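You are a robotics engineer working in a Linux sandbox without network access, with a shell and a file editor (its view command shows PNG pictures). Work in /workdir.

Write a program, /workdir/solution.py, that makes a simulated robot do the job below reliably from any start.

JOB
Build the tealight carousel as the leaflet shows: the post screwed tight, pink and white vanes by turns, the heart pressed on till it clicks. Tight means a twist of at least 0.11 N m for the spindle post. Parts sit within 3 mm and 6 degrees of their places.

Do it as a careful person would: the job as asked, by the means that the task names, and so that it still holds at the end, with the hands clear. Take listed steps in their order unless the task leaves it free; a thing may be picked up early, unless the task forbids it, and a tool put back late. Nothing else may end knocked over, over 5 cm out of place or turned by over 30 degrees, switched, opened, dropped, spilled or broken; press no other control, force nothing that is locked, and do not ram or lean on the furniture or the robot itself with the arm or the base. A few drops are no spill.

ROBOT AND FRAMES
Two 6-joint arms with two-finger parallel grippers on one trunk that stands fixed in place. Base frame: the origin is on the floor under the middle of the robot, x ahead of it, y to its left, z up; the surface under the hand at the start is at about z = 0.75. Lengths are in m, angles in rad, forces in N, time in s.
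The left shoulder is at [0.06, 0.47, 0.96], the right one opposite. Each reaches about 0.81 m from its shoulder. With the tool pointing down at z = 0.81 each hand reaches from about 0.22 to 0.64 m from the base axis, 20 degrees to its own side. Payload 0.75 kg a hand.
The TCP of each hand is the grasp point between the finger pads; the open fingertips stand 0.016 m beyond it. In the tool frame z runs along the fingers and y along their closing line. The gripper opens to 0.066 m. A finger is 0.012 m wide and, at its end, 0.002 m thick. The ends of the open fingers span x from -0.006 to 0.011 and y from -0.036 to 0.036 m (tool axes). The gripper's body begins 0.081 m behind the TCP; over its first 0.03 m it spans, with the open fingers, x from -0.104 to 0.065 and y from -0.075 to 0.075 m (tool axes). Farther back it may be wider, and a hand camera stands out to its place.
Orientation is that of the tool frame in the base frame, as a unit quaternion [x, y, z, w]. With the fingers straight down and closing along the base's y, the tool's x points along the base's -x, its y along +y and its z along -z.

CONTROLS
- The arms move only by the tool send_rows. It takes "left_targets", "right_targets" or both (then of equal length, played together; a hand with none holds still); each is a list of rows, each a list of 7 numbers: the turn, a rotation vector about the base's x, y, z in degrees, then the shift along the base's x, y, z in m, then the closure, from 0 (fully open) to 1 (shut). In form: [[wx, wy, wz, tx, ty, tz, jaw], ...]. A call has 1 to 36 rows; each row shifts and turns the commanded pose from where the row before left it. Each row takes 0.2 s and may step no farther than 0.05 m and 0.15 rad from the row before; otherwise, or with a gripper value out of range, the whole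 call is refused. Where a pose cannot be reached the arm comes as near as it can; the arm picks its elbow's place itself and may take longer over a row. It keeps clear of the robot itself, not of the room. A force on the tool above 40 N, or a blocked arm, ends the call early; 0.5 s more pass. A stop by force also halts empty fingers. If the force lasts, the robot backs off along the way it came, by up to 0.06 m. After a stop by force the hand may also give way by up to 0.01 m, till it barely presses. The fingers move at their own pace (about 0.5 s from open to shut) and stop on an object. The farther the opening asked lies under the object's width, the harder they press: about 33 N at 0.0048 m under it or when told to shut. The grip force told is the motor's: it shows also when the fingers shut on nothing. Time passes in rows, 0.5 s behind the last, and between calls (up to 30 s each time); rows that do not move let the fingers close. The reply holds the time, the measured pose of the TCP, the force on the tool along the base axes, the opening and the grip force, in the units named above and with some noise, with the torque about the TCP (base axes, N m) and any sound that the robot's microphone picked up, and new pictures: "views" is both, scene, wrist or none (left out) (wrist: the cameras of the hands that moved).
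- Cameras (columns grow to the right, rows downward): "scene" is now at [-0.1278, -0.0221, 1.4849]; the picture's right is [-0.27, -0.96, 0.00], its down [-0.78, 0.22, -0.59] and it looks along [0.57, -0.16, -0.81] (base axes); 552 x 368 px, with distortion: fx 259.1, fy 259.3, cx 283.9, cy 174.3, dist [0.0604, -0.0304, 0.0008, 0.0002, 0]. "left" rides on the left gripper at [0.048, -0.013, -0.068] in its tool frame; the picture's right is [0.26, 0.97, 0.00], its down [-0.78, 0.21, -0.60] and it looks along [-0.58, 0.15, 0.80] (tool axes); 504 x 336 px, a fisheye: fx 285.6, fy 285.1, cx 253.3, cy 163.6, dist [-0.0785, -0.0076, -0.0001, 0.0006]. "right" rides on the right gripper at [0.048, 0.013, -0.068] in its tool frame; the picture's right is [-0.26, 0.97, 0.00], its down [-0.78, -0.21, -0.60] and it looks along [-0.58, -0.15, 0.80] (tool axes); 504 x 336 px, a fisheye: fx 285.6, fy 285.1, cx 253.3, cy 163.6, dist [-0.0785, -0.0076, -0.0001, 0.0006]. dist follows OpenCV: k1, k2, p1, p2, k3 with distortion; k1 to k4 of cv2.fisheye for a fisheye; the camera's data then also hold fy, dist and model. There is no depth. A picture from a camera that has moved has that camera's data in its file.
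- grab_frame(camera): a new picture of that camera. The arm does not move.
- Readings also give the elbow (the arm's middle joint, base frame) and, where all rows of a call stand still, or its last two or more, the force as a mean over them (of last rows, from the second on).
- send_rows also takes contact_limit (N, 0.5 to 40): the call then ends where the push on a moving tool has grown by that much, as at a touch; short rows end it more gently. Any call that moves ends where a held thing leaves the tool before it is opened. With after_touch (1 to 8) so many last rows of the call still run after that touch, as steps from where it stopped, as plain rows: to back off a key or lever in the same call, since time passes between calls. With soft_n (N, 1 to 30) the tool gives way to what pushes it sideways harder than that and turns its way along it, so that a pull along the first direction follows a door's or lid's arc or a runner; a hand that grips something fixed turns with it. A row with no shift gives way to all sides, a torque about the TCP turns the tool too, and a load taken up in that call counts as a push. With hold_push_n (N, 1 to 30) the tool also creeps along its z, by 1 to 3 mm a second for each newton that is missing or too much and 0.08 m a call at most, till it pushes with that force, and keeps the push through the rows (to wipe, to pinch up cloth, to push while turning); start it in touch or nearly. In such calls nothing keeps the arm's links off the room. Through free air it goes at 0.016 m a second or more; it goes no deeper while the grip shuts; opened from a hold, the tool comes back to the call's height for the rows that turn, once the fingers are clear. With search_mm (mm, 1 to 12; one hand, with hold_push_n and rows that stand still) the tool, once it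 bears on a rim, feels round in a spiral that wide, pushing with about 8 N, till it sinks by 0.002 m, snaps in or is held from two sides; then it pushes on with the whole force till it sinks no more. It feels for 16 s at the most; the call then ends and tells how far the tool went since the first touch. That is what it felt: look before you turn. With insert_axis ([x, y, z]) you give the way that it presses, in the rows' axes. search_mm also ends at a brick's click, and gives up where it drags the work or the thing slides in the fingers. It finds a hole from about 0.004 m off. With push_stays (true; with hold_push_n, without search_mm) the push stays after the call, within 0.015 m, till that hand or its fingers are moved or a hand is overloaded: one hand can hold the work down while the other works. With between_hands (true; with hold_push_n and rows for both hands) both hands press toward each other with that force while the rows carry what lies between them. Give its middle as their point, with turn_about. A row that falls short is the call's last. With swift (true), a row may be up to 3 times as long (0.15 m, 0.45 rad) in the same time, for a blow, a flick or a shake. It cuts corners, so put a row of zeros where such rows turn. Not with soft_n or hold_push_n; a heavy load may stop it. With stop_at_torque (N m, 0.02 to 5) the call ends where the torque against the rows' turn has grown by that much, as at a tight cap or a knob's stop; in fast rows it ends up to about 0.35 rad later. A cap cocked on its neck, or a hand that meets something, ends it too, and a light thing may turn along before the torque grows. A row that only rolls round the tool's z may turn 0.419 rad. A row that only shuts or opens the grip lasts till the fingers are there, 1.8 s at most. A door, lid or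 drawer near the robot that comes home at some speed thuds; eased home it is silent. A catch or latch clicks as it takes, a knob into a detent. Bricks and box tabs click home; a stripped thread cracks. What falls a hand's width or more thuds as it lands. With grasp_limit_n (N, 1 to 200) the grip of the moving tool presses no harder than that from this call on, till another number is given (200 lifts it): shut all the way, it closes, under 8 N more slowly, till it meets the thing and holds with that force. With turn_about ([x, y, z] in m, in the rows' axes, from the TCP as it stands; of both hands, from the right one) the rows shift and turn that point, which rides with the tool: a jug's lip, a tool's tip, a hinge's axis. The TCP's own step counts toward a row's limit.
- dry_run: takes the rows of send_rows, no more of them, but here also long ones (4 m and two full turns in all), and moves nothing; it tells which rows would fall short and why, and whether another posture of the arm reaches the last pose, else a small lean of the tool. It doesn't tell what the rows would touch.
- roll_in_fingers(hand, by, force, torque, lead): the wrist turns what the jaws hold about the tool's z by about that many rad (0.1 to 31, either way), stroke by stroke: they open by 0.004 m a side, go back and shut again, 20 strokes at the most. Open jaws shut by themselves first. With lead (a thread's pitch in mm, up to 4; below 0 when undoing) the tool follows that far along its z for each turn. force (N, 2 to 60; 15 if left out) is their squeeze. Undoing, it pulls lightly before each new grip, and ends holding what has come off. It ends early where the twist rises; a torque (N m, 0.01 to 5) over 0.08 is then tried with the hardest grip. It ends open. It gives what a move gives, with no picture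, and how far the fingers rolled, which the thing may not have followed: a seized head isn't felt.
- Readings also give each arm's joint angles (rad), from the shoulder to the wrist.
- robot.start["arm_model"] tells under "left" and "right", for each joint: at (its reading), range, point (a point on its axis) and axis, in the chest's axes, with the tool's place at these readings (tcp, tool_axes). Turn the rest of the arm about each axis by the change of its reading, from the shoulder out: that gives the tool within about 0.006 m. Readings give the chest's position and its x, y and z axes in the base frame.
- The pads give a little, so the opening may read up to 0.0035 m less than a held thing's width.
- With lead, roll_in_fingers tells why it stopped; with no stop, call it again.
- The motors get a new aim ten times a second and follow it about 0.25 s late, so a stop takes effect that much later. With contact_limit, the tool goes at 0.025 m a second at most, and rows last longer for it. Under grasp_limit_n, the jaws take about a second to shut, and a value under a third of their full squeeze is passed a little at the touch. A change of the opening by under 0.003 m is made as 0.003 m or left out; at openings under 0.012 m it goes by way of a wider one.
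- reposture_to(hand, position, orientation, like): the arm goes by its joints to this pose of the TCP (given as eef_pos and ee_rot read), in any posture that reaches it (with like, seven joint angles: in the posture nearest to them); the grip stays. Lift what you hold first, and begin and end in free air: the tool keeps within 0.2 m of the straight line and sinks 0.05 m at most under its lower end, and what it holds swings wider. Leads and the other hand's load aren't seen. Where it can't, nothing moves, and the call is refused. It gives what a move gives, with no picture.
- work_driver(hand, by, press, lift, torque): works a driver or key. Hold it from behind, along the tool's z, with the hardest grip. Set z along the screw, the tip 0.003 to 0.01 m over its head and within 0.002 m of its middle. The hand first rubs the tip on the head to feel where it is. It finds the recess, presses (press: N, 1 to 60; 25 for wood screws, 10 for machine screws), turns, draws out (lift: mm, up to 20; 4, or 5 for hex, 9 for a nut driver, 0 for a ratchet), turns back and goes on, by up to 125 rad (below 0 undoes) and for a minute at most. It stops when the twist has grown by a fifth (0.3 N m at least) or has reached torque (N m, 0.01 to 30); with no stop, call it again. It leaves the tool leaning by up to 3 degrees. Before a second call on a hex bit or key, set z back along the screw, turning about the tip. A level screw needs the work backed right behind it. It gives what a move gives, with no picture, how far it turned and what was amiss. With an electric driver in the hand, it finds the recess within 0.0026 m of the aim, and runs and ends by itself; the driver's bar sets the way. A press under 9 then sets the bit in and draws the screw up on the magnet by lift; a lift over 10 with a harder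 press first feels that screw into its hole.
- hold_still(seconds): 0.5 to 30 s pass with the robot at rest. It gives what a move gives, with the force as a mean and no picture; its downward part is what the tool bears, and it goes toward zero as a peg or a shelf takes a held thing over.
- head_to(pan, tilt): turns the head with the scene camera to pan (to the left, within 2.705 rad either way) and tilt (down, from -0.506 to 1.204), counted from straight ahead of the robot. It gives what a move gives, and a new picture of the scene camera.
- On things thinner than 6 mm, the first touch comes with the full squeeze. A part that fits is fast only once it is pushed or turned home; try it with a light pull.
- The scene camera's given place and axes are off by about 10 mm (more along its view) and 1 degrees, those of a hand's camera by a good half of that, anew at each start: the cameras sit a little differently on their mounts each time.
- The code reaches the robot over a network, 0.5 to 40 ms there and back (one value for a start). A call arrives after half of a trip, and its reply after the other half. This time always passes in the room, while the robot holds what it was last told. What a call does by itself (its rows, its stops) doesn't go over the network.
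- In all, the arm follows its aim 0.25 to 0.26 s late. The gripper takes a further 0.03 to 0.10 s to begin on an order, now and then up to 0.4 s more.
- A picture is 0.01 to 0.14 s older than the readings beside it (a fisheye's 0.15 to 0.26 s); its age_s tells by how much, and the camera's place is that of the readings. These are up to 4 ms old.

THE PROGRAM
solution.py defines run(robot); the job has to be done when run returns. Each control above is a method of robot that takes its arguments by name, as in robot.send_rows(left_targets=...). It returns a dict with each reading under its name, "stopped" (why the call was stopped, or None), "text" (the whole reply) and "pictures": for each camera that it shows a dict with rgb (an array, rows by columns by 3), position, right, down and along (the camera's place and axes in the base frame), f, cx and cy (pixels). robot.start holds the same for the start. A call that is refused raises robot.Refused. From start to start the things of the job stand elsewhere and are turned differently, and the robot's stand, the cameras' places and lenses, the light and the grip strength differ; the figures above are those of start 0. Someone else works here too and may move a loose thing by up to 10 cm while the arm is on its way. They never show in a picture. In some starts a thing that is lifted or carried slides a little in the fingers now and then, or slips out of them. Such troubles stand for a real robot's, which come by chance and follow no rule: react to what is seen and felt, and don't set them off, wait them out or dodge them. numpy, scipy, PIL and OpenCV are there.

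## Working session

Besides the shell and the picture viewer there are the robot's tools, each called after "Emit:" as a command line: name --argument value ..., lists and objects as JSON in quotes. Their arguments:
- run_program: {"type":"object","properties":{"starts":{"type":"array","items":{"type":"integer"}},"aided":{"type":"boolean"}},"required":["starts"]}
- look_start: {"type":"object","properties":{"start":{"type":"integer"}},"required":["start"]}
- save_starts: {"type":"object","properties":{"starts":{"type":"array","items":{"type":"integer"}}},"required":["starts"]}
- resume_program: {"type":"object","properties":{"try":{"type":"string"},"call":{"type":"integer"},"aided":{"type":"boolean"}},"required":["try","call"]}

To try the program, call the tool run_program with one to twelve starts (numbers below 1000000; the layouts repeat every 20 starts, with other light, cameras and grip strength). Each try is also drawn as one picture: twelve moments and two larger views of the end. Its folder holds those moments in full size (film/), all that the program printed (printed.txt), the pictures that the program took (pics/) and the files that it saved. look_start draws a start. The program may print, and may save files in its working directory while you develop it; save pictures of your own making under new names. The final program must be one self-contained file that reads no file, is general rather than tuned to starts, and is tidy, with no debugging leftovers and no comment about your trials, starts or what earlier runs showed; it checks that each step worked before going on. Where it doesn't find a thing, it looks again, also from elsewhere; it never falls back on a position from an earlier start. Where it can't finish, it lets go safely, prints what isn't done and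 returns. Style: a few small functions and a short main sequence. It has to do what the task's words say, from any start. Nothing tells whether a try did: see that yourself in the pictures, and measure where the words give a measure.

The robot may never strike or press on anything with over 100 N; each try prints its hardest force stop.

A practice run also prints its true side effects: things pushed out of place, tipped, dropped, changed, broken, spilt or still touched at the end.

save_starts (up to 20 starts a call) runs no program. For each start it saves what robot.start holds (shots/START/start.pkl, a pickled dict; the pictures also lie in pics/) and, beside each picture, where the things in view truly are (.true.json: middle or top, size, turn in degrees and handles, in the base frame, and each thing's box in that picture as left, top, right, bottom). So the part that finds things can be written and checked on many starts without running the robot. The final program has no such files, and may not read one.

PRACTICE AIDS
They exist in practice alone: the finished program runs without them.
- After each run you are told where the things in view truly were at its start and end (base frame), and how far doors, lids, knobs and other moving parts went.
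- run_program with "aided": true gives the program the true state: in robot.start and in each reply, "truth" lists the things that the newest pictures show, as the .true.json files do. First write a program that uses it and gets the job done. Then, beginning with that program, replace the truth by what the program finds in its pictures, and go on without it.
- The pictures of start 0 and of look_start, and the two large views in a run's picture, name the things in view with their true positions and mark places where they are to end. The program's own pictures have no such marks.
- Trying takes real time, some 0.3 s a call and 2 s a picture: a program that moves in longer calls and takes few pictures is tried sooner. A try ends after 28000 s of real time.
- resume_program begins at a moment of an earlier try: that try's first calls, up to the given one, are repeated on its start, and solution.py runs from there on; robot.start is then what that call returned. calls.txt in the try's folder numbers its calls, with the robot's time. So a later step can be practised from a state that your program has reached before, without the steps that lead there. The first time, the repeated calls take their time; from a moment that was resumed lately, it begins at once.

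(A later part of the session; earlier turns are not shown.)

```bash
cd /workdir; ls; ls runs | tail -20; wc -l src/*.py; cat dev/ev.sh
```

```text
d4
dev
final.py
pics
runs
shots
solution.py
src
start0
v
039_start80
039_start81
039_start82
039_start83
039_start84
039_start85
040_start74
041_start3
042_start86
042_start87
042_start88
042_start89
042_start90
042_start91
042_start92
042_start93
042_start94
042_start95
042_start96
042_start97
   91 src/a_geometry.py
  156 src/b_shapes.py
  153 src/c_vision.py
  278 src/d_arm.py
  186 src/e_parts.py
  146 src/f_cell.py
   88 src/g_plan.py
  328 src/h_skills.py
  218 src/i_steps.py
  110 src/j_main.py
 1754 total
#!/bin/bash
for r in "$@"; do echo "== $r"; grep -E "DROPPED|TROUBLE|ODD \[\(|MISSING|\] plan |drag|clear away|DONE|NOT SEATED|SCREWED|STOPPED" runs/$r/log.txt | sed -E 's/ [0-9]+s [0-9]+r\]/]/; s/(TROUBLE [^|]{0,60}).*/\1/; s/(DONE [a-z ]+|NOT SEATED [a-z ]+|SCREWED).*/\1/; s/gap [0-9.]+ roll//; s/ +/ /g' | grep -v "it slipped" | cut -c1-130; done
```

```bash
cd /workdir; cat src/e_parts.py src/f_cell.py
```

```text
# ---------------------------------------------------------------- finding the parts

Grasp = namedtuple("Grasp", "tool width fits")
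Kind = namedtuple("Kind", "name shape colour count sure force grasps rests leans rolls falls", defaults=[(0,), []])


def pinches(point, width, frames, leans, fits=True, rolls=(0,)):
    """Grasps with the fingertips at a point (mm) of the part. Those that fit serve to set it into its place."""
    return [Grasp(pose(np.multiply(point, MM)) @ frame @ aim(0, lean, roll) @ pose(-TIP), width * MM, fits)
            for frame in frames for lean in leans for roll in rolls]


def about(start, step):
    return [turn("z", yaw) for yaw in range(start, 360, step)]


def lying(roll, pitch=0):
    return turn("y", pitch) @ turn("x", roll)


LEVEL = [np.eye(4)]
EITHER_WAY = (0, 180)
VANE_GRASPS = (pinches((3, 0, 4.5), 9.6, LEVEL, (-44, -36, -28, -20), True, EITHER_WAY)
               + pinches((3, 0, 4.5), 9.6, LEVEL, (0, 15, 30), False, EITHER_WAY)
               + pinches((17, 0, 4.5), 9.6, LEVEL, (-30, -15, 0, 15), False, EITHER_WAY)
               + pinches((17, 0, 8.1), 9.6, [lying(180)], (-15, 0, 15), False, EITHER_WAY)
               + pinches((16, 1.5, 6.3), 12.6, [lying(90)], (-30, -15, 0, 15, 30), False, EITHER_WAY)
               + pinches((24, 1.5, 6.3), 12.6, [lying(90)], (-30, -15, 0, 15, 30), False, EITHER_WAY)
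               + pinches((58, -5.3, 3.6), 1.8, [lying(118)], (-25, 0, 25), False, EITHER_WAY)
               + pinches((0, 0, -5.5), 7, [lying(180) @ turn("z", 90)], (-60, -45, -30, 0, 30, 45, 60), False, EITHER_WAY))
HEART_GRASPS = [grasp for sign in (1, -1) for grasp in (
    pinches((0, 1.5 * sign, 8.5), 15.8, [turn("z", 90 * sign)], [52], True, EITHER_WAY)
    + pinches((0, 1.5 * sign, 8.5), 15.8, [turn("z", 90 * sign)], (70, 85, 100, 115, 130, 142), False, EITHER_WAY)
    + pinches((0, 1.5 * sign, 21), 42.4, [lying(94 * sign)], (-48, -35, -20, 20, 35, 48), False, EITHER_WAY)
    + pinches((1.5 * sign, 0, 8.5), 15.8, [turn("z", 90 - 90 * sign)], (40, 52), True, EITHER_WAY)
    + pinches((1.5 * sign, 0, 8.5), 15.8, [turn("z", 90 - 90 * sign)], (75, 95, 115), False, EITHER_WAY))]
POST_GRASPS = (pinches((0, 0, 82), 24.2, about(0, 15), (32, 38, 45))
               + pinches((0, -2, 84), 24.2, about(240, 15)[:5], (45, 52, 70, 90, 110), False, EITHER_WAY))
TEALIGHT_GRASPS = (pinches((0, 0, 6.5), 38, about(0, 20), (0, 12, 24, 34)) + pinches((0, 0, 10.5), 38, about(0, 40), (0, 12, 24), False)
                   + pinches((0, -3, 8.5), 38, about(250, 20)[:3], (70, 90, 114), False, EITHER_WAY)
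                   + pinches((0, 0, 9), 38, about(0, 30), (135, 158), False, EITHER_WAY))


def around(rotations, step):
    return [yaw @ rotation for rotation in rotations for yaw in about(0, step)]


KINDS = {kind.name: kind for kind in (
    Kind("plinth", PLINTH, "grey", 1, 0.62, 0, [], [], about(0, 15)[:6]),
    Kind("post", POST, "gold", 1, 0.62, 200, POST_GRASPS, LEVEL, LEVEL + around([lying(90)], 15), falls=[lying(90)]),
    Kind("hub", HUB, "brown", 1, 0.62, 200, pinches((0, 0, 7), 57.2, about(30, 60), (15, 25, 32, 40, 48)), LEVEL, about(0, 15)[:4]),
    Kind("heart", HEART, "red", 1, 0.62, 200, HEART_GRASPS, [lying(94), lying(-94)], around([lying(94), lying(0, 76)], 20),
         falls=[lying(0, 76), lying(0, -76)]),
    *[Kind(colour + " vane", VANES[colour], colour, 3, 0.75, 200, VANE_GRASPS, [lying(-38, 11), lying(-74, -6), lying(-100, -13), lying(170)],
           around([lying(roll) for roll in range(-165, 180, 30)], 15), (0, 12, -12)) for colour in VANES],
    Kind("tealight", TEALIGHT, "wax", 4, 0.82, 14, TEALIGHT_GRASPS, LEVEL, LEVEL, falls=[lying(56), lying(158)]))}


def grounded(shape, at):
    """The pose raised or lowered till the shape just touches the board."""
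    return shift(z=-place(at, shape.corners)[:, 2].min()) @ at


def seeds(views, kind, known, raised):
    """The small spots that have the part's colour in most pictures: on and round the board or, raised, on what is built."""
    plinth, top = known[0].middle, max(place(part.pose, part.shape.corners)[:, 2].max() for part in known)
    if raised:
        grid, heights = plinth[:2] + np.mgrid[-112:113:4, -112:113:4].transpose(1, 2, 0) * MM, np.arange(26 * MM, top + 25 * MM, 8 * MM)
    else:
        grid, heights = np.mgrid[-260:191:4, -480:481:4].transpose(1, 2, 0) * MM, np.array((60, 12) if kind.name == "post" else (3, 14, 26)) * MM
    merits, found = [], []
    for height in heights:
        evidence = np.array([view.evidence(kind.colour, np.dstack([grid, np.full(grid.shape[:2], height)])) for view in views])
        agreement = cv2.GaussianBlur(evidence.sum(0) / (np.abs(evidence).sum(0) + 1), (0, 0), 1.0)
        merits.append(np.minimum(cv2.morphologyEx(agreement, cv2.MORPH_TOPHAT, np.ones((14, 14))), agreement + 0.7))
    merit = np.max(merits, 0)
    merit[(np.linalg.norm(grid - plinth[:2], axis=2) < 92 * MM) & (kind.colour in ("white", "wax", "gold") and not raised)] = 0
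    while len(found) < 20 and merit.max() > 0.3:
        peak = np.argmax(merit)
        blobs = cv2.connectedComponents((merit > 0.55 * merit.max()).astype(np.uint8))[1]
        away = np.linalg.norm(grid - grid.reshape(-1, 2)[peak], axis=2)
        blob = (blobs == blobs.flat[peak]) & (away < 1.6 * kind.shape.radius)
        found.append(np.r_[grid[blob].mean(0), raised * heights[np.array(merits)[:, blob].sum(1).argmax()]])
        merit[np.minimum(away, np.linalg.norm(grid - found[-1][:2], axis=2)) < 25 * MM] = 0
    return found


def wick_shows(views, at):
    """Whether the face of a tealight has a dark spot in its middle."""
    face = place(at, np.c_[np.mgrid[-9:10, -9:10].reshape(2, -1).T, np.full(361, 16)] * MM)
    shades = [sample(view.rgb, view.project(face)[None])[0].sum(1) for view in views if angle(view.pose[:3, 3] - at[:3, 3], at[:3, 2]) < 55]
    return not shades or np.median([shade.min() / np.median(shade) for shade in shades]) < 0.9


def as_fallen(views, kind, at):
    """The pose of a round part that is not upright, tipped about its own x axis. A tealight without a wick is upside down."""
    if kind.name not in ("post", "tealight") or at[2, 2] > 0.98:
        return at
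    if kind.name == "tealight" and not wick_shows(views, at):
        at = at @ shift(z=16 * MM) @ turn("x", 180)
    return pose(at[:3, 3]) @ turn("z", heading(at[:3, 2]) + 90) @ lying(angle(at[:3, 2], UP))


def weigh(views, kind, guess):
    """The fit from this guess and its merit."""
    found = fit(views, kind.shape, guess, spread(4, 10), (10, 7, 5, 3, 2), [(BOARD, np.eye(4))])
    sunk = ramp(-clearance(kind.shape, found.pose, ROOM, np.eye(4), 0), 0, 4 * MM)
    merit = (1 - 0.7 * sunk) * found.support ** 3 * coverage(views, kind.shape, found.pose[None])[0] / max(len(views), 1)
    return merit * (kind.shape is not WAX or wick_shows(views, found.pose)), kind, found._replace(pose=as_fallen(views, kind, found.pose))


def examine(views, kind, spot):
    """The poses in which a part of this kind best explains what the pictures show round a spot."""
    views = [view for view in views if view.shows(np.array([spot + 15 * MM * UP]))[0]]
    views = sorted(views, key=lambda view: np.linalg.norm((view.pose[:3, 3] - spot)[:2]))[:5]
    middle = np.concatenate([spots for colour, spots, _ in kind.shape.skin if colour == kind.colour]).mean(0)
    poses = [pose(spot - place(at, middle)) @ at for at in kind.leans]
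    poses = np.array([at if spot[2] else grounded(kind.shape, at) for at in poses])
    scores, options = coverage(views, kind.shape, poses), []
    for attempt in range(8):
        if views and np.isfinite(scores.max()) and (attempt < 2 or 0.22 < max(option[2].support for option in options) < 0.8):
            guess = poses[np.argmax(scores)]
            scores[np.einsum("ijk,jk->i", poses[:, :3, :3], guess[:3, :3]) > 2.2] = -np.inf
            at = search(lambda trials: coverage(views, kind.shape, trials @ pose(-middle)), guess @ pose(middle), spread(7, 12), 6, 80)
            options.append(weigh(views, kind, at @ pose(-middle)))
            if "vane" in kind.name and options[-1][2].support > 0.45:
                options.append(weigh(views, kind, options[-1][2].pose @ shift(z=12.8 * MM) @ turn("x", 180)))
    return options


class Part:
    """A thing of the kit. Its pose is kept relative to what carries it: a hand, another part or (None) the board.

    Once it has entered its place it is not lifted again; begun then tells how to take hold of it and where it is to go.
    """

    def __init__(self, kind, at):
        self.kind, self.shape, self.at = kind, kind.shape, at
        self.on, self.grasp, self.source, self.begun, self.fitted = None, None, None, None, False

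    @property
    def pose(self):
        return self.on.pose @ self.at if self.on else self.at

    @property
    def middle(self):
        return place(self.pose, self.shape.middle)

    @property
    def held(self):
        return isinstance(self.on, Arm)

    def put(self, at, on=None):
        self.at, self.on = inverse(on.pose) @ at if on else at, on


def find_parts(views, known):
    """The parts that the pictures show and that the known ones still lack: the clear ones at once, then the best of the rest."""
    def lacking(kind):
        return kind.count - sum(part.kind.name == kind.name for part in parts)

    def admit(options, slack):
        for merit, kind, found in sorted(options, key=lambda option: -option[0]):
            new = Part(KINDS[kind.name], found.pose)
            if merit > 0 and found.support > kind.sure - slack and lacking(kind) and all(np.linalg.norm(new.middle - p.middle) > 0.024 for p in parts):
                new.found = merit, found  # dev
                parts.append(new)

    def taken(kind, spot):
        ways = [place(p.pose, p.shape.points) - spot for p in parts if p.kind.name == kind.name]
        return any(np.linalg.norm(way * [1, 1, 0.4], axis=1).min() < 0.012 for way in ways)

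    parts, unclear = list(known), []
    for raised in (False, True):
        for kind in filter(lacking, KINDS.values()):
            if raised and kind.shape is TEALIGHT:
                kind = kind._replace(shape=WAX, colour="rosy", sure=0.42)
            for spot in seeds(views, kind, known, raised):
                if lacking(kind) and not taken(kind, spot):
                    options = examine(views, kind, spot)
                    admit(options, 0.0)
                    unclear += options
    admit(unclear, 0.12)
    return parts[len(known):]


# ---------------------------------------------------------------- the work cell (frame: the board's top under the plinth's middle)

WORKING_RANGE = np.array([[-85, -90, 25, -125, 13, -162], [85, 78, 150, 125, 120, 162]])


def strain(q, slack=0):
    """How awkward a posture is; infinite where it lies more than slack outside the arm's working range."""
    _, _, elbow, twist, pitch, roll = np.moveaxis(q, -1, 0)
    works = np.all((q > WORKING_RANGE[0] - slack) & (q < WORKING_RANGE[1] + slack), -1)
    return np.where(works, 3 * ramp(-elbow, -50, -25) ** 2 + 3 * ramp(-pitch, -30, -13) ** 2 + (twist / 90) ** 2 + (roll / 160) ** 4, np.inf)


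def viewpoint(target, rotation, distance):
    """The tool pose from which the hand's camera sees the target just beyond the fingertips."""
    return pose(target) @ rotation @ shift(*-(np.array([0.048, 0, -0.068]) + distance * unit(np.array([-0.42, 0, 0.9]))))


def find_board(view, guess, doubt):
    """The pose near guess that puts the teal board and the gap of its plinth where the picture has them."""
    grid = np.mgrid[-232:193:14, -420:421:14].reshape(2, -1).T
    radius = np.linalg.norm(grid, axis=1)
    spots = np.c_[grid, 12.0 * (radius < 84)] * MM
    weights = np.where((np.abs(grid - [-20, 0]) < [170, 380]).all(1) & (radius > 84), 1.0, -1.0) * np.where(np.abs(radius - 84) < 30, 3, 1)
    return search(lambda poses: view.evidence("teal", place(poses, spots)) @ weights, guess, doubt, 8, 300)


class Cell:
    """The two arms and what is known of the things on the board."""

    def __init__(self, robot):
        self.robot, self.plinth, self.parts = robot, Part(KINDS["plinth"], np.eye(4)), []
        picture = robot.head_to(pan=0.0, tilt=0.9)["pictures"]["scene"]
        view = View(picture, camera_of(picture))
        self.base = inverse(find_board(view, shift(0.5, 0, 0.759), spread((70, 100, 0.1), (0.01, 0.01, 8))))
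        self.arms = {side: Arm(robot, side, self.base) for side in SHOULDERS}

    def other(self, arm):
        return self.arms["left" if arm.side == "right" else "right"]

    def loose(self, *names):
        return [part for part in self.parts if part.kind.name in names and not part.fitted]

    def fitted(self, *names):
        return [part for part in self.parts if part.kind.name in names and part.fitted]

    def room_for(self, shape, at, enough, ignoring=()):
        things = [(FIXTURES, np.eye(4)), (TRUNK, self.base)] + [(p.shape, p.pose) for p in self.parts if p not in ignoring and not p.held]
        for thing in things:
            enough = clearance(shape, at, *thing, enough)
        return enough

    def bulk(self, arm, tool):
        """The forearm, the hand and its load at a tool pose."""
        return arm.limbs(tool, arm.gap) + [(p.shape, tool @ p.at) for p in self.parts if p.on is arm]

    def leeway(self, arm, tool, enough):
        """How far the hand and its load keep from everything at a tool pose; the other hand counts as wider than it is."""
        other = self.other(arm)
        for load in self.bulk(arm, tool):
            enough = self.room_for(*load, enough)
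            for thing in self.bulk(other, other.pose):
                enough = clearance(*load, *thing, enough + 0.025) - 0.025
        return enough

    def route(self, arm, goal):
        """The joint angles that take the hand to a pose in free air, straight or by way of higher places; None where none do."""
        def above(tool, height):
            inward = unit((arm.shoulder - tool[:3, 3]) * [1, 1, 0])
            options = [arm.calibration.joints(pose(height * UP + k * inward) @ tool) for k in (0, 0.02, 0.05, 0.1)]
            return next((q for q in options if q[2] > 25), options[-1])

        def passable(path, margin):
            return all(self.leeway(arm, arm.calibration.tool(q), margin + MM) >= margin for start, end in zip(path, path[1:])
                       for q in np.linspace(start, end, int(np.abs(end - start).max() / 2.5) + 2)[1:])

        ends = min(self.leeway(arm, tool, 0.02) for tool in (arm.pose, goal))
        heights = sorted(itertools.product((0, 0.04, 0.09, 0.16, 0.24), repeat=2), key=sum)
        for margin, (first, last) in itertools.product((ends - 3 * MM, min(ends - 3 * MM, 6 * MM)), heights):
            path = [arm.q] + [above(tool, h) for tool, h in ((arm.pose, first), (goal, last)) if h] + [arm.calibration.joints(goal)]
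            if passable(path, margin):
                return path[1:]
        return None

    def travel(self, arm, goal):
        if not self.visit(arm, [goal]):
            raise Trouble("the %s arm finds no free way" % arm.side)

    def visit(self, arm, goals):
        """Takes the hand to the first of the poses to which there is a free way. Returns whether there was one."""
        path = next(filter(None, (self.route(arm, goal) for goal in itertools.islice(goals, 4))), None)
        if path:
            arm.swing(path)
        return bool(path)

    def park(self, arm):
        sign = np.sign(arm.shoulder[1])
        aside = pose(arm.shoulder * [1, 1, 0] + [0.26, -0.02 * sign, 0.25]) @ aim(-5 * sign, 0)
        if np.linalg.norm(difference(aside, arm.pose)[:3]) > 0.03:
            self.travel(arm, aside)

    def look(self, *arms):
        """Takes a picture with each of these hands and tunes their calibration by it."""
        reply = self.robot.send_rows(views="wrist", **{arm.side + "_targets": [[0.0] * 6 + [arm.jaw]] for arm in arms})
        for arm in self.arms.values():
            arm.read(reply)
        return [self.register(arm, reply["pictures"][arm.side]) for arm in arms]

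    def register(self, arm, picture):
        view, known = View(picture, np.eye(4)), arm.calibration
        if known.pictures < 6 and arm.gap > 0.06:
            known.learn(view, arm.shape, known.lens, (5, 3, 2) if known.pictures else (30, 20, 12, 8, 5, 3, 2))

        def camera(state):
            return known.tool(arm.q, state) @ known.lens(state)

        view.pose = camera(known.state)
        view.screens = [(a.shape, a.pose) for a in self.arms.values()] + [(p.shape, p.pose) for p in self.parts]
        if not known.pictures:
            doubt = known.doubt
            known.learn(view, KIT, camera, (12, 8, 5, 3, 2), find_board(view, np.eye(4), 3 * known.expected(camera)[1]))
            known.doubt = doubt
        found = known.learn(view, BOARD if self.parts else KIT, camera, (16, 12, 8, 5, 3, 2) if known.pictures < 4 else (5, 3, 2))
        view.found = found  # dev
        note("       reg", arm.side, "%.2f" % found.support, found.count, difference(found.pose, np.eye(4))[:3] * 1000)  # dev
        view.screens = [(a.shape, a.pose) for a in self.arms.values()]
        known.pictures += found.support > 0.3
        return view

    def survey(self, variety):
        """Pictures of the whole board, beginning with the plinth from several sides. With variety they are taken from other places."""
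        views = []
        for arm in self.arms.values():
            self.park(self.other(arm))
            arm.grip(OPEN)
            sign, towards = np.sign(arm.shoulder[1]), heading(-arm.shoulder)
            stations = [(0, 0, towards, 18, 0, 0.27), (0, 0, towards, 25, 60, 0.25), (0, 0, towards + 25 * sign, 20, -60, 0.25),
                        (-140, 90, towards / 2, -8, 0, 0.27), (-130, 280, 0, -10, 0, 0.27), (-30, 340, -50 * sign, -15, 0, 0.27),
                        (40, 310, 0, -5, 0, 0.27), (-10, 180, towards, -5, 0, 0.27), (70, 110, towards, 12, 0, 0.28)]
            for x, y, azimuth, tilt, roll, distance in stations + variety * RANDOM.normal(0, [45, 45, 20, 6, 20, 0], (len(stations), 6)):
                options = [viewpoint([x * MM, sign * y * MM, 0], aim(azimuth, tilt + more, roll), distance + farther)
                           for farther in (0, 0.04, 0.08) for more in (0, 6, 12, 20)]
                if self.visit(arm, (tool for tool in options if strain(arm.calibration.joints(tool)) < 3 and self.leeway(arm, tool, 0.021) > 0.02)):
                    views += self.look(arm)
        return views
```

```bash
cd /workdir; cat src/g_plan.py src/h_skills.py
```

```text
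# ---------------------------------------------------------------- choosing grasps

Carry = namedtuple("Carry", "arm grasp gap roll to final")
VANE_NAMES = ("pink vane", "white vane")
LAST_PARTS = (*VANE_NAMES, "heart")


def rolled(degrees):
    """A vane turns like this about its bar when fingers shut on it askew, or let it go short of its rest."""
    return shift(z=6.3 * MM) @ turn("x", degrees) @ shift(z=-6.3 * MM)


def on_plinth(cell, part):
    return np.linalg.norm((part.middle - cell.plinth.middle)[:2]) < 84 * MM and part.middle[2] > 18 * MM


def resting_places(cell, part):
    """Poses on free spots of the board in which the part could be put down for a new grasp."""
    shape = part.shape
    things = np.concatenate([BOARD.points[BOARD.points[:, 2] > MM]] + [place(p.pose, p.shape.points) for p in cell.parts if p is not part])
    spots = [spot for spot in itertools.product(np.arange(-0.13, 0.111, 0.04), np.arange(-0.32, 0.321, 0.04))
             if np.linalg.norm(spot - cell.plinth.pose[:2, 3]) > 0.15 and np.linalg.norm(things[:, :2] - spot, axis=1).min() > shape.radius + 0.006]
    fallen = all(angle(part.pose[2, :3], rest[2, :3]) > 40 for rest in part.kind.rests)
    poses = [grounded(shape, at @ pose(-shape.middle)) for at in around(part.kind.rests + part.kind.falls * fallen, 20)]
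    return [shift(*spot) @ at for spot in spots for at in poses]


def hold_costs(poses, arm, grasp, gap, floor):
    """How awkward the grasp is with the part in each of the poses. Postures like those of earlier mishaps cost more."""
    tools, costs = poses @ grasp.tool, np.full(len(poses), np.inf)
    fair = np.flatnonzero(tools[:, 2, 2] < -0.45)
    fair = fair[(tools[fair, 2, :3] @ hand_shape(round(gap / MM)).corners.T).min(1) + tools[fair, 2, 3] > floor[fair]]
    q = arm.calibration.rough_joints(tools[fair])
    costs[fair] = strain(q) + sum(3 * np.exp(-((q - mishap) ** 2).sum(-1) / 1500) for mishap in arm.mishaps)
    return costs


def graspable(cell, part, at, arm, grasp, gap, margin, rotor=False):
    """Whether the open hand can come in and out with the part lying at a pose; if asked, also past the finished rotor."""
    limbs = (limb for back in (0, 0.012, 0.03, 0.05) for limb in arm.limbs(at @ grasp.tool @ shift(z=-back), gap))
    return all(cell.room_for(*limb, 2 * margin, [part]) >= margin
               and not (rotor and clearance(*limb, CAROUSEL, cell.plinth.pose, 2 * margin) < margin) for limb in limbs)


def plan(cell, part, goals, fitting=True):
    """The first carry on the easiest way to one of the goals, where need be by putting the part down and grasping it anew."""
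    rotor = fitting and part.kind.name in LAST_PARTS and not on_plinth(cell, part)
    holds, rolls, places = list(itertools.product(cell.arms.values(), part.kind.grasps)), part.kind.rolls, resting_places(cell, part)
    for stops, spare, margin in (([], 11 * MM, 4 * MM), (places, 11 * MM, 4 * MM), (places, 7 * MM, MM)):
        poses = np.array([part.pose, *goals, *stops])
        final = np.isin(np.arange(len(poses)), np.arange(len(goals)) + 1)
        gaps = [min(grasp.width + spare, OPEN) for _, grasp in holds]
        floor = np.where(np.arange(len(poses)), margin - 1.8 * MM, -9 * MM)
        costs = np.dstack([np.transpose([hold_costs(poses @ rolled(roll), *hold, gap, floor) for hold, gap in zip(holds, gaps)])
                           + (roll / 14) ** 2 for roll in rolls])
        costs[final] *= 1 + fitting
        costs[final | (poses[:, 2, 2] > 0.97), :, 1:] = np.inf
        costs[:, [abs(grasp.tool[0, 1]) > 0.9 for _, grasp in holds], 1:] = np.inf
        costs[np.ix_(final, [fitting and not grasp.fits for _, grasp in holds])] = np.inf
        best, checked = costs.min(2), set()
        while route := [(p, h, costs[p, h].argmin()) for p, h in easiest(best, final)]:
            for p, h, r in route:
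                if (p, h, r) not in checked and not (final[p] and fitting):
                    checked.add((p, h, r))
                    if not graspable(cell, part, poses[p] @ rolled(rolls[r]), *holds[h], gaps[h], margin, rotor):
                        costs[p, h, r] = np.inf
                        best[p, h] = costs[p, h].min()
                        break
            else:
                (_, h, first), (p, _, second) = route[:2]
                return Carry(*holds[h], gaps[h], rolled(rolls[first]), poses[p] @ rolled(rolls[second]), final[p])
    return None


def easiest(costs, final, carries=4):
    """The cheapest chain of (pose, hold) pairs that leads from the first pose to a final one."""
    ahead = [np.where(final, 0.0, np.inf)]
    for _ in range(carries):
        ahead.append(np.minimum(ahead[0], (costs + (costs + ahead[-1][:, None]).min(0)).min(1) + 4))
    p, route = 0, []
    while np.isfinite(ahead.pop()[p]) and not final[p]:
        totals = costs[p] + costs + ahead[-1][:, None]
        to, h = np.unravel_index(np.argmin(totals), totals.shape)
        route += [(p, h), (to, h)]
        p = to
    return route


# ---------------------------------------------------------------- picking up and putting down

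IN_HAND = spread(0.7, 0.8), spread(2.5, 5)
SLACK = {"plinth": spread((2, 2, 0.1), (0.05, 0.05, 2)), "post": spread(1.5, (0.3, 0.3, 0.1)), "hub": spread((1, 1, 0.5), (1.5, 1.5, 6))}
FROM_ABOVE = -20, -5, 10, 25


def sight(cell, views, part, *doubts, or_at=()):
    """Corrects the part's pose by these pictures, with the first doubt that will do. Returns whether they show it there."""
    screens = [(BOARD, np.eye(4))] + [(p.shape, p.pose) for p in cell.parts if p is not part]
    on_board = not part.on and not on_plinth(cell, part) or part is cell.plinth
    shape = part.shape
    if shape is TEALIGHT:
        shape = CUP if views and (inverse(part.pose) @ views[0].pose)[2, 3] < 0 else shape if on_board else WAX
    fits = [fit(views, shape, guess, doubt, (12, 8, 5, 3, 2) if doubt[0, 0] > 2 * MM ** 2 else (5, 3, 2), screens)
            for doubt in doubts for guess in (*or_at, part.pose)]
    found = next(found for found in fits if found.support >= max(other.support for other in fits) - 0.1)
    show(cell, views, part, found, shape)  # dev
    seen = found.support > (max(part.kind.sure - 0.3, 0.4) if on_board else 0.28) and found.count > 20
    if seen:
        part.put(found.pose, part.on)
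    return seen


def insist(cell, views, part, *doubts):
    if not sight(cell, views, part, *doubts):
        raise Trouble("the %s is not where it should be" % part.kind.name)


def watch(cell, arm, spot, across, nearest=0.16, tilts=(10, 22, 34, 46), elsewhere=False):
    """Takes this hand's camera to a place from which it sees the spot at a good angle to another line of sight."""
    def clear(k):
        hidden = np.any([shape.hides(place(inverse(at), around), place(inverse(at), eyes[k]), 0) for shape, at in screens], 0)
        return hidden.sum() < 2 and cell.leeway(arm, tools[k], 0.016) > 0.015

    tools = np.array([viewpoint(spot, aim(azimuth, tilt, roll), nearest + farther)
                      for azimuth in range(0, 360, 15) for tilt in tilts for roll in (-30, 0, 30) for farther in (0, 0.03, 0.07, 0.12, 0.18)])
    eyes = (tools @ arm.calibration.lens())[:, :3, 3]
    angles, distances = arm.calibration.rough_joints(tools), np.linalg.norm(eyes - spot, axis=1)
    costs = (0.3 * strain(angles) + 3 * (unit(eyes - spot) @ unit(across)) ** 2 + 15 * distances + 5 * (distances > nearest + 0.095)
             + np.abs(angles - arm.q).max(1) / 150 + 10 * elsewhere * (unit(eyes - spot) @ unit(arm.eye - spot) > 0.93))
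    screens = cell.bulk(cell.other(arm), cell.other(arm).pose)[:1] + [(p.shape, p.pose) for p in cell.fitted(*VANE_NAMES)]
    around = spot + 6 * MM * np.array([[1, 0, 0.3], [-1, 0, 0.3], [0, 1, 0.3], [0, -1, 0.3]])
    if not cell.visit(arm, (tools[k] for k in np.argsort(costs)[:np.isfinite(costs).sum()] if clear(k))):
        raise Trouble("the %s hand finds no place to look from" % arm.side)


def close_in(part, arm, grasp, tool):
    """Brings the open fingers round the part, straight along their length, and shuts them."""
    arm.line(tool @ shift(z=-0.012))
    arm.trim(tool @ shift(z=-0.012), TIP, (1.5, 3))
    arm.line(tool)
    arm.trim(tool, TIP, (1.2, 1.0), 3)
    if np.linalg.norm(place(tool, TIP) - place(arm.pose, TIP)) > 4 * MM:
        raise Trouble("the fingers do not get round the %s" % part.kind.name)
    arm.grip(0, part.kind.force)
    note("gripped", part.kind.name, arm.side, arm.gap, grasp.width, arm.reply[arm.side + "_gripper_force"], difference(arm.pose, tool) * 1000)  # dev
    if not -min(4 * MM, 0.7 * grasp.width) < arm.gap - grasp.width < 2.5 * MM:
        raise Trouble("the fingers missed the %s" % part.kind.name)
    part.at = nudged(np.eye(4), difference(inverse(arm.pose) @ tool, np.eye(4)) * [1, 0, 1, 0, 1, 0]) @ inverse(grasp.tool)
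    part.on, part.grasp, part.source = arm, grasp, tool @ inverse(grasp.tool)


def take_hold(cell, part, carry):
    """Looks at the part from close by and grasps it."""
    arm, hold = carry.arm, carry.roll @ carry.grasp.tool
    cell.park(cell.other(arm))
    arm.grip(OPEN)
    watch(cell, arm, part.middle, (part.pose @ hold)[:3, :3] @ [-0.42, 0, 0.9], tilts=FROM_ABOVE)
    views = cell.look(arm)
    insist(cell, views, part, spread(3, 6))
    arm.grip(max(carry.gap, 0.04))
    cell.travel(arm, part.pose @ hold @ shift(z=-0.05))
    views += cell.look(arm)
    insist(cell, views[1:], part, spread(1, 2))
    insist(cell, views, part, spread(1.5, 4))
    arm.grip(carry.gap)
    close_in(part, arm, carry.grasp, part.pose @ hold)


def pick(cell, part, carry):
    take_hold(cell, part, carry)
    carry.arm.line(shift(z=0.05) @ carry.arm.pose, free=False)
    insist(cell, cell.look(carry.arm), part, *IN_HAND)


def back_off(arm):
    arm.grip(arm.gap + 10 * MM)
    arm.line(arm.pose @ shift(z=-0.045), free=False)


def let_go(part, on=None):
    arm = part.on
    part.put(part.pose, on)
    back_off(arm)


def lay_down(cell, part, at):
    """Puts the held part on the board."""
    arm = part.on
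    cell.travel(arm, shift(z=0.04) @ at @ inverse(part.at))
    sight(cell, cell.look(arm), part, *IN_HAND)
    tool, hand = at @ inverse(part.at), hand_shape(round(arm.gap / MM) + 10).corners
    if not np.isfinite(strain(arm.calibration.joints(tool))) or place(tool, hand)[:, 2].min() < -3 * MM:
        tool = at @ part.grasp.tool
    tool[2, 3] -= place(tool, np.r_[hand, place(part.at, part.shape.corners)])[:, 2].min()
    arm.line(shift(z=0.005) @ tool)
    arm.trim(shift(z=MM) @ tool, TIP, (4, 0.8), 4)
    note("  laying", difference(part.pose, at) * 1000, np.array(arm.reply[arm.side + "_ft_force"]))  # dev
    let_go(part)
    find_again(cell, arm, part)


def find_again(cell, arm, part):
    """Finds out how a part that this hand has just left has come to rest."""
    arm.grip(OPEN)
    views = cell.look(arm)
    watch(cell, arm, part.middle, arm.eye - part.middle, tilts=FROM_ABOVE)
    views += cell.look(arm)
    options = [weigh(views, part.kind, part.pose)] + examine(views, part.kind, part.middle * [1, 1, 0])
    found = max(options, key=lambda option: option[0])[2]
    show(cell, views, part, found, part.shape)  # dev
    if found.support < part.kind.sure - 0.1:
        raise Trouble("the %s has not stayed where it was put" % part.kind.name)
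    part.put(found.pose)
    checkpoint(cell, "laid")  # dev


def way_out(cell, part):
    """The carry that takes a part towards a free spot well off the plinth."""
    spots = [at for at in resting_places(cell, part) if abs(place(at, part.shape.middle)[1] - cell.plinth.middle[1]) > 0.19
             and np.linalg.norm(place(at, part.shape.middle) - part.middle) > 0.1]
    return plan(cell, part, spots, fitting=False)


def free_up(cell, part):
    """Moves the part aside or, where no hand gets at it, the neighbour that is in the way. Returns whether it could."""
    for other in sorted(cell.loose(*list(KINDS)[1:]), key=lambda other: np.linalg.norm(other.middle - part.middle))[:4]:
        thinned = copy.copy(cell)
        thinned.parts = [p for p in cell.parts if p is part or p is not other]
        if way_out(thinned, part) and (carry := way_out(cell, other)):
            note("clear away", other.kind.name, carry.arm.side, other.pose[:3, 3] * 1000, carry.to[:3, 3] * 1000)  # dev
            pick(cell, other, carry)
            lay_down(cell, other, carry.to)
            return True
    return False


def ways_to_drag(cell, part, spot):
    """The arm, its pose with the fingertips on this spot of the part, and the shift that draws the part towards the open board."""
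    def clear(arm, tool, way):
        limbs = (limb for at in (tool, tool @ shift(z=-0.04), way @ tool) for limb in arm.limbs(at, 0))
        return all(cell.room_for(*limb, 4 * MM, [part]) > 2 * MM for limb in limbs)

    towards = heading([0, 0.25 * np.sign(spot[1] - cell.plinth.middle[1]), 0] - spot)
    for skew in (0, 25, -25, 50, -50, 75, -75, 100, -100):
        step = place(turn("z", towards + skew), [0.06, 0, 0])
        if all(cell.room_for(part.shape, pose(step * share + 3 * MM * UP) @ part.pose, MM, [part]) > 0 for share in (0.33, 0.67, 1)):
            options = [(arm, pose(spot) @ aim(azimuth, tilt, roll) @ pose(-TIP), pose(step)) for arm in cell.arms.values()
                       for azimuth in range(0, 360, 15) for tilt in (20, 35, 45, 55, 62) for roll in EITHER_WAY]
            costs = [strain(arm.calibration.rough_joints(np.array([tool, way @ tool]))).sum() for arm, tool, way in options]
            yield from (options[k] for k in np.argsort(costs) if costs[k] < 8 and clear(*options[k]))


def drag_out(cell, part):
    """Slides a part that no grasp gets at, with the shut fingertips on top of it. Returns whether it could."""
    spot = place(part.pose, np.mean([place(grasp.tool, TIP) for grasp in part.kind.grasps], 0))
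    points = place(part.pose, part.shape.points)
    spot[2] = points[np.argsort(np.linalg.norm((points - spot)[:, :2], axis=1))[:len(points) // 5], 2].max()
    arm, tool, way = next(ways_to_drag(cell, part, spot), (None, None, None))
    if not arm:
        return False
    note("drag", part.kind.name, arm.side, spot * 1000, way[:3, 3] * 1000, angle(tool[:3, 2], -UP))  # dev
    cell.park(cell.other(arm))
    arm.grip(OPEN)
    watch(cell, arm, part.middle, [1, 0, 0], tilts=(10, 25, 40, 55))
    before = part.middle
    insist(cell, cell.look(arm), part, spread(3, 6))
    tool = pose(part.middle - before) @ tool
    arm.grip(0)
    cell.travel(arm, tool @ shift(z=-0.04))
    arm.line(shift(z=0.006) @ tool)
    arm.trim(shift(z=0.006) @ tool, TIP, (1.5, 2), 3)
    arm.line(shift(z=-0.005) @ tool, free=False)
    note("  pressed", (tool - arm.pose)[:3, 3] * 1000, np.array(arm.reply[arm.side + "_ft_force"]))  # dev
    arm.line(shift(z=-0.005) @ way @ tool, free=False, pace=0.004)
    note("  dragged", (way @ tool - arm.pose)[:3, 3] * 1000, np.array(arm.reply[arm.side + "_ft_force"]))  # dev
    part.put(way @ part.pose)
    arm.line(shift(z=0.01) @ arm.pose @ shift(z=-0.04), free=False)
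    find_again(cell, arm, part)
    return True


def prepare(cell, name, goals):
    """A loose part of this name and the carry that takes it to a goal, once it has been put down and grasped anew as often as that needs."""
    parts = [part for part in cell.loose(name) if on_plinth(cell, part)] or cell.loose(name)
    if not parts:
        raise Trouble("a %s is missing" % name)
    for _ in range(8):
        part, carry = next(((part, carry) for part in parts if (carry := plan(cell, part, goals))), (parts[0], None))
        if not carry:
            if free_up(cell, part) or drag_out(cell, part):
                continue
            break
        note("plan", part.kind.name, carry.arm.side, carry.final, [g is carry.grasp for g in part.kind.grasps].index(True), "gap", carry.gap, "roll %d" % heading(carry.roll[1:, 1]), part.pose[:3, 3] * 1000, "%d" % heading(part.pose[2, [2, 1]]), carry.to[:3, 3] * 1000, "%d" % heading(carry.to[2, [2, 1]]))  # dev
        if carry.final:
            return part, carry
        pick(cell, part, carry)
        lay_down(cell, part, carry.to)
        parts = [part]
    raise Trouble("no grasp takes a %s to its place" % name)


# ---------------------------------------------------------------- fitting a part onto another

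def measure(cell, arm, part, base, goal):
    """How far the part at this hand is from a pose on the base, by the pictures of both hands."""
    for last in (False, False, True):
        views = cell.look(*cell.arms.values())
        if sight(cell, views, base, SLACK[base.kind.name]):
            screens = [(p.shape, p.pose) for p in cell.parts if p is not base]
            for view in views:
                view.pose = base.pose @ inverse(fit([view], base.shape, base.pose, spread(0.5, 0.1), (3, 2), screens).pose) @ view.pose
            if sight(cell, views, part, *IN_HAND, or_at=[] if part.held else [base.pose @ goal]):
                note("  miss", difference(part.pose, base.pose @ goal) * [1000, 1000, 1000, 57.3, 57.3, 57.3])  # dev
                return difference(part.pose, base.pose @ goal)
        if not last:
            watch(cell, cell.other(arm), part.pose[:3, 3], arm.eye - part.pose[:3, 3], elsewhere=True)
    raise Trouble("the %s or the %s is not where it should be" % (part.kind.name, base.kind.name))


def align(cell, part, base, goal, within):
    """Brings the held part to within so many mm of a pose on the base."""
    arm = part.on
    for _ in range(5):
        miss = measure(cell, arm, part, base, goal)
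        tool, askew = base.pose @ goal @ inverse(part.at), np.linalg.norm(miss[3:]) > np.radians(2)
        if np.isinf(strain(arm.calibration.joints(tool), 8)) or cell.room_for(arm.shape, tool, MM, [part]) < -2 * MM:
            raise Trouble("the %s has shifted too far in the fingers" % part.kind.name)
        if askew:
            arm.line(tool)
        if not arm.trim(tool, part.at[:3, 3], (within, 1.2), 10):
            arm.relax()
        elif np.linalg.norm(miss[:2]) < 1.5 * MM and not askew:
            return


def hover(cell, part, base, goal, depth):
    """Takes the held part over its place on the base, which is so deep, and has the other hand watch."""
    arm, wanted = part.on, base.pose @ goal
    cell.travel(arm, shift(z=depth + 0.03) @ wanted @ inverse(part.at))
    arm.line(shift(z=depth + 0.007) @ wanted @ inverse(part.at))
    mouth = wanted[:3, 3] + depth * UP * ("vane" not in part.kind.name)
    watch(cell, cell.other(arm), mouth, arm.eye - mouth)


def lower(part, goal, tries):
    """Lets the held part down, too softly to harm what it meets. Returns whether it got as low as the goal."""
    for _ in range(tries):
        part.on.slide(goal[:3, 3] - part.pose[:3, 3] - MM * UP, part.at[:3, 3], free=False)
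        note("    lower", (part.pose - goal)[:3, 3] * 1000, np.array(part.on.reply[part.on.side + "_ft_force"]))  # dev
        if part.pose[2, 3] < goal[2, 3] + 0.5 * MM:
            return True
    return False


def bear_down(part, forces, done):
    """Presses on the held part with one force after the other till it is done, and eases off."""
    arm = part.on
    for newtons in forces:
        if done():
            break
        arm.press(arm.q, part.at[:3, 3], newtons)
        note("    press", newtons, part.pose[:3, 3] * 1000, arm.reply[arm.side + "_mean force"])  # dev
    arm.press(arm.q, part.at[:3, 3], 0.4)


def insert(cell, part, base, goal, depth):
    """Gets the held part into the mouth of its place. A hand that meets the rim slides on outward, so it aims a little short."""
    arm = part.on
    carry = Carry(arm, part.grasp, min(part.grasp.width + 10 * MM, OPEN), np.eye(4), goal, True)

    def entered():
        miss = difference(part.pose, base.pose @ goal)
        part.begun = carry if np.linalg.norm(miss[:2]) < 3 * MM and miss[2] < depth - 2 * MM else None
        return part.begun

    hover(cell, part, base, goal, depth)
    for attempt in range(6):
        short = 0.8 * MM * unit((arm.shoulder - base.middle) * [1, 1, 0]) @ base.pose[:3, :3]
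        align(cell, part, base, pose(short + (depth + 2.2 * MM) * UP) @ goal, 0.5)
        checkpoint(cell, "aligned")  # dev
        lower(part, base.pose @ shift(z=depth - 3.5 * MM) @ goal, 3)
        if not entered() and (attempt > 1 or part.shape is not POST):
            bear_down(part, (2, 4), entered)
            if not entered():
                arm.feel(part.at[:3, 3])
                entered()
        miss = measure(cell, arm, part, base, goal)
        if entered():
            return
        arm.line(shift(z=depth + 0.008 - miss[2]) @ arm.pose, free=False)
    raise Trouble("the %s does not go in" % part.kind.name)


def leave(cell, part, base, goal, within=1.6):
    """Lets the part go. Returns whether it sits in its place, no more than so many mm too high."""
    arm = part.on
    let_go(part, base)
    miss = measure(cell, arm, part, base, goal)
    part.fitted = np.linalg.norm(miss[:2]) < 2.5 * MM and miss[2] < within * MM and np.linalg.norm(miss[3:5]) < np.radians(6)
    note("DONE" if part.fitted else "NOT SEATED", part.kind.name, part.at[:3, 3] * 1000, truth(cell, part.kind.name), truth(cell, "plinth"))  # dev
    checkpoint(cell, part.kind.name)  # dev
    return part.fitted


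def push_home(cell, part, base, goal):
    """Sinks a part that has entered its place. Where it binds, the fingers let go and take a fresh hold."""
    arm = part.on
    for _ in range(3):
        if not lower(part, base.pose @ goal, 2):
            bear_down(part, (2, 5, 8), lambda: part.pose[2, 3] < (base.pose @ goal)[2, 3] + 0.5 * MM)
        if leave(cell, part, base, goal):
            return
        close_in(part, arm, part.grasp, part.pose @ part.grasp.tool)
    raise Trouble("the %s does not sit in its place" % part.kind.name)
```

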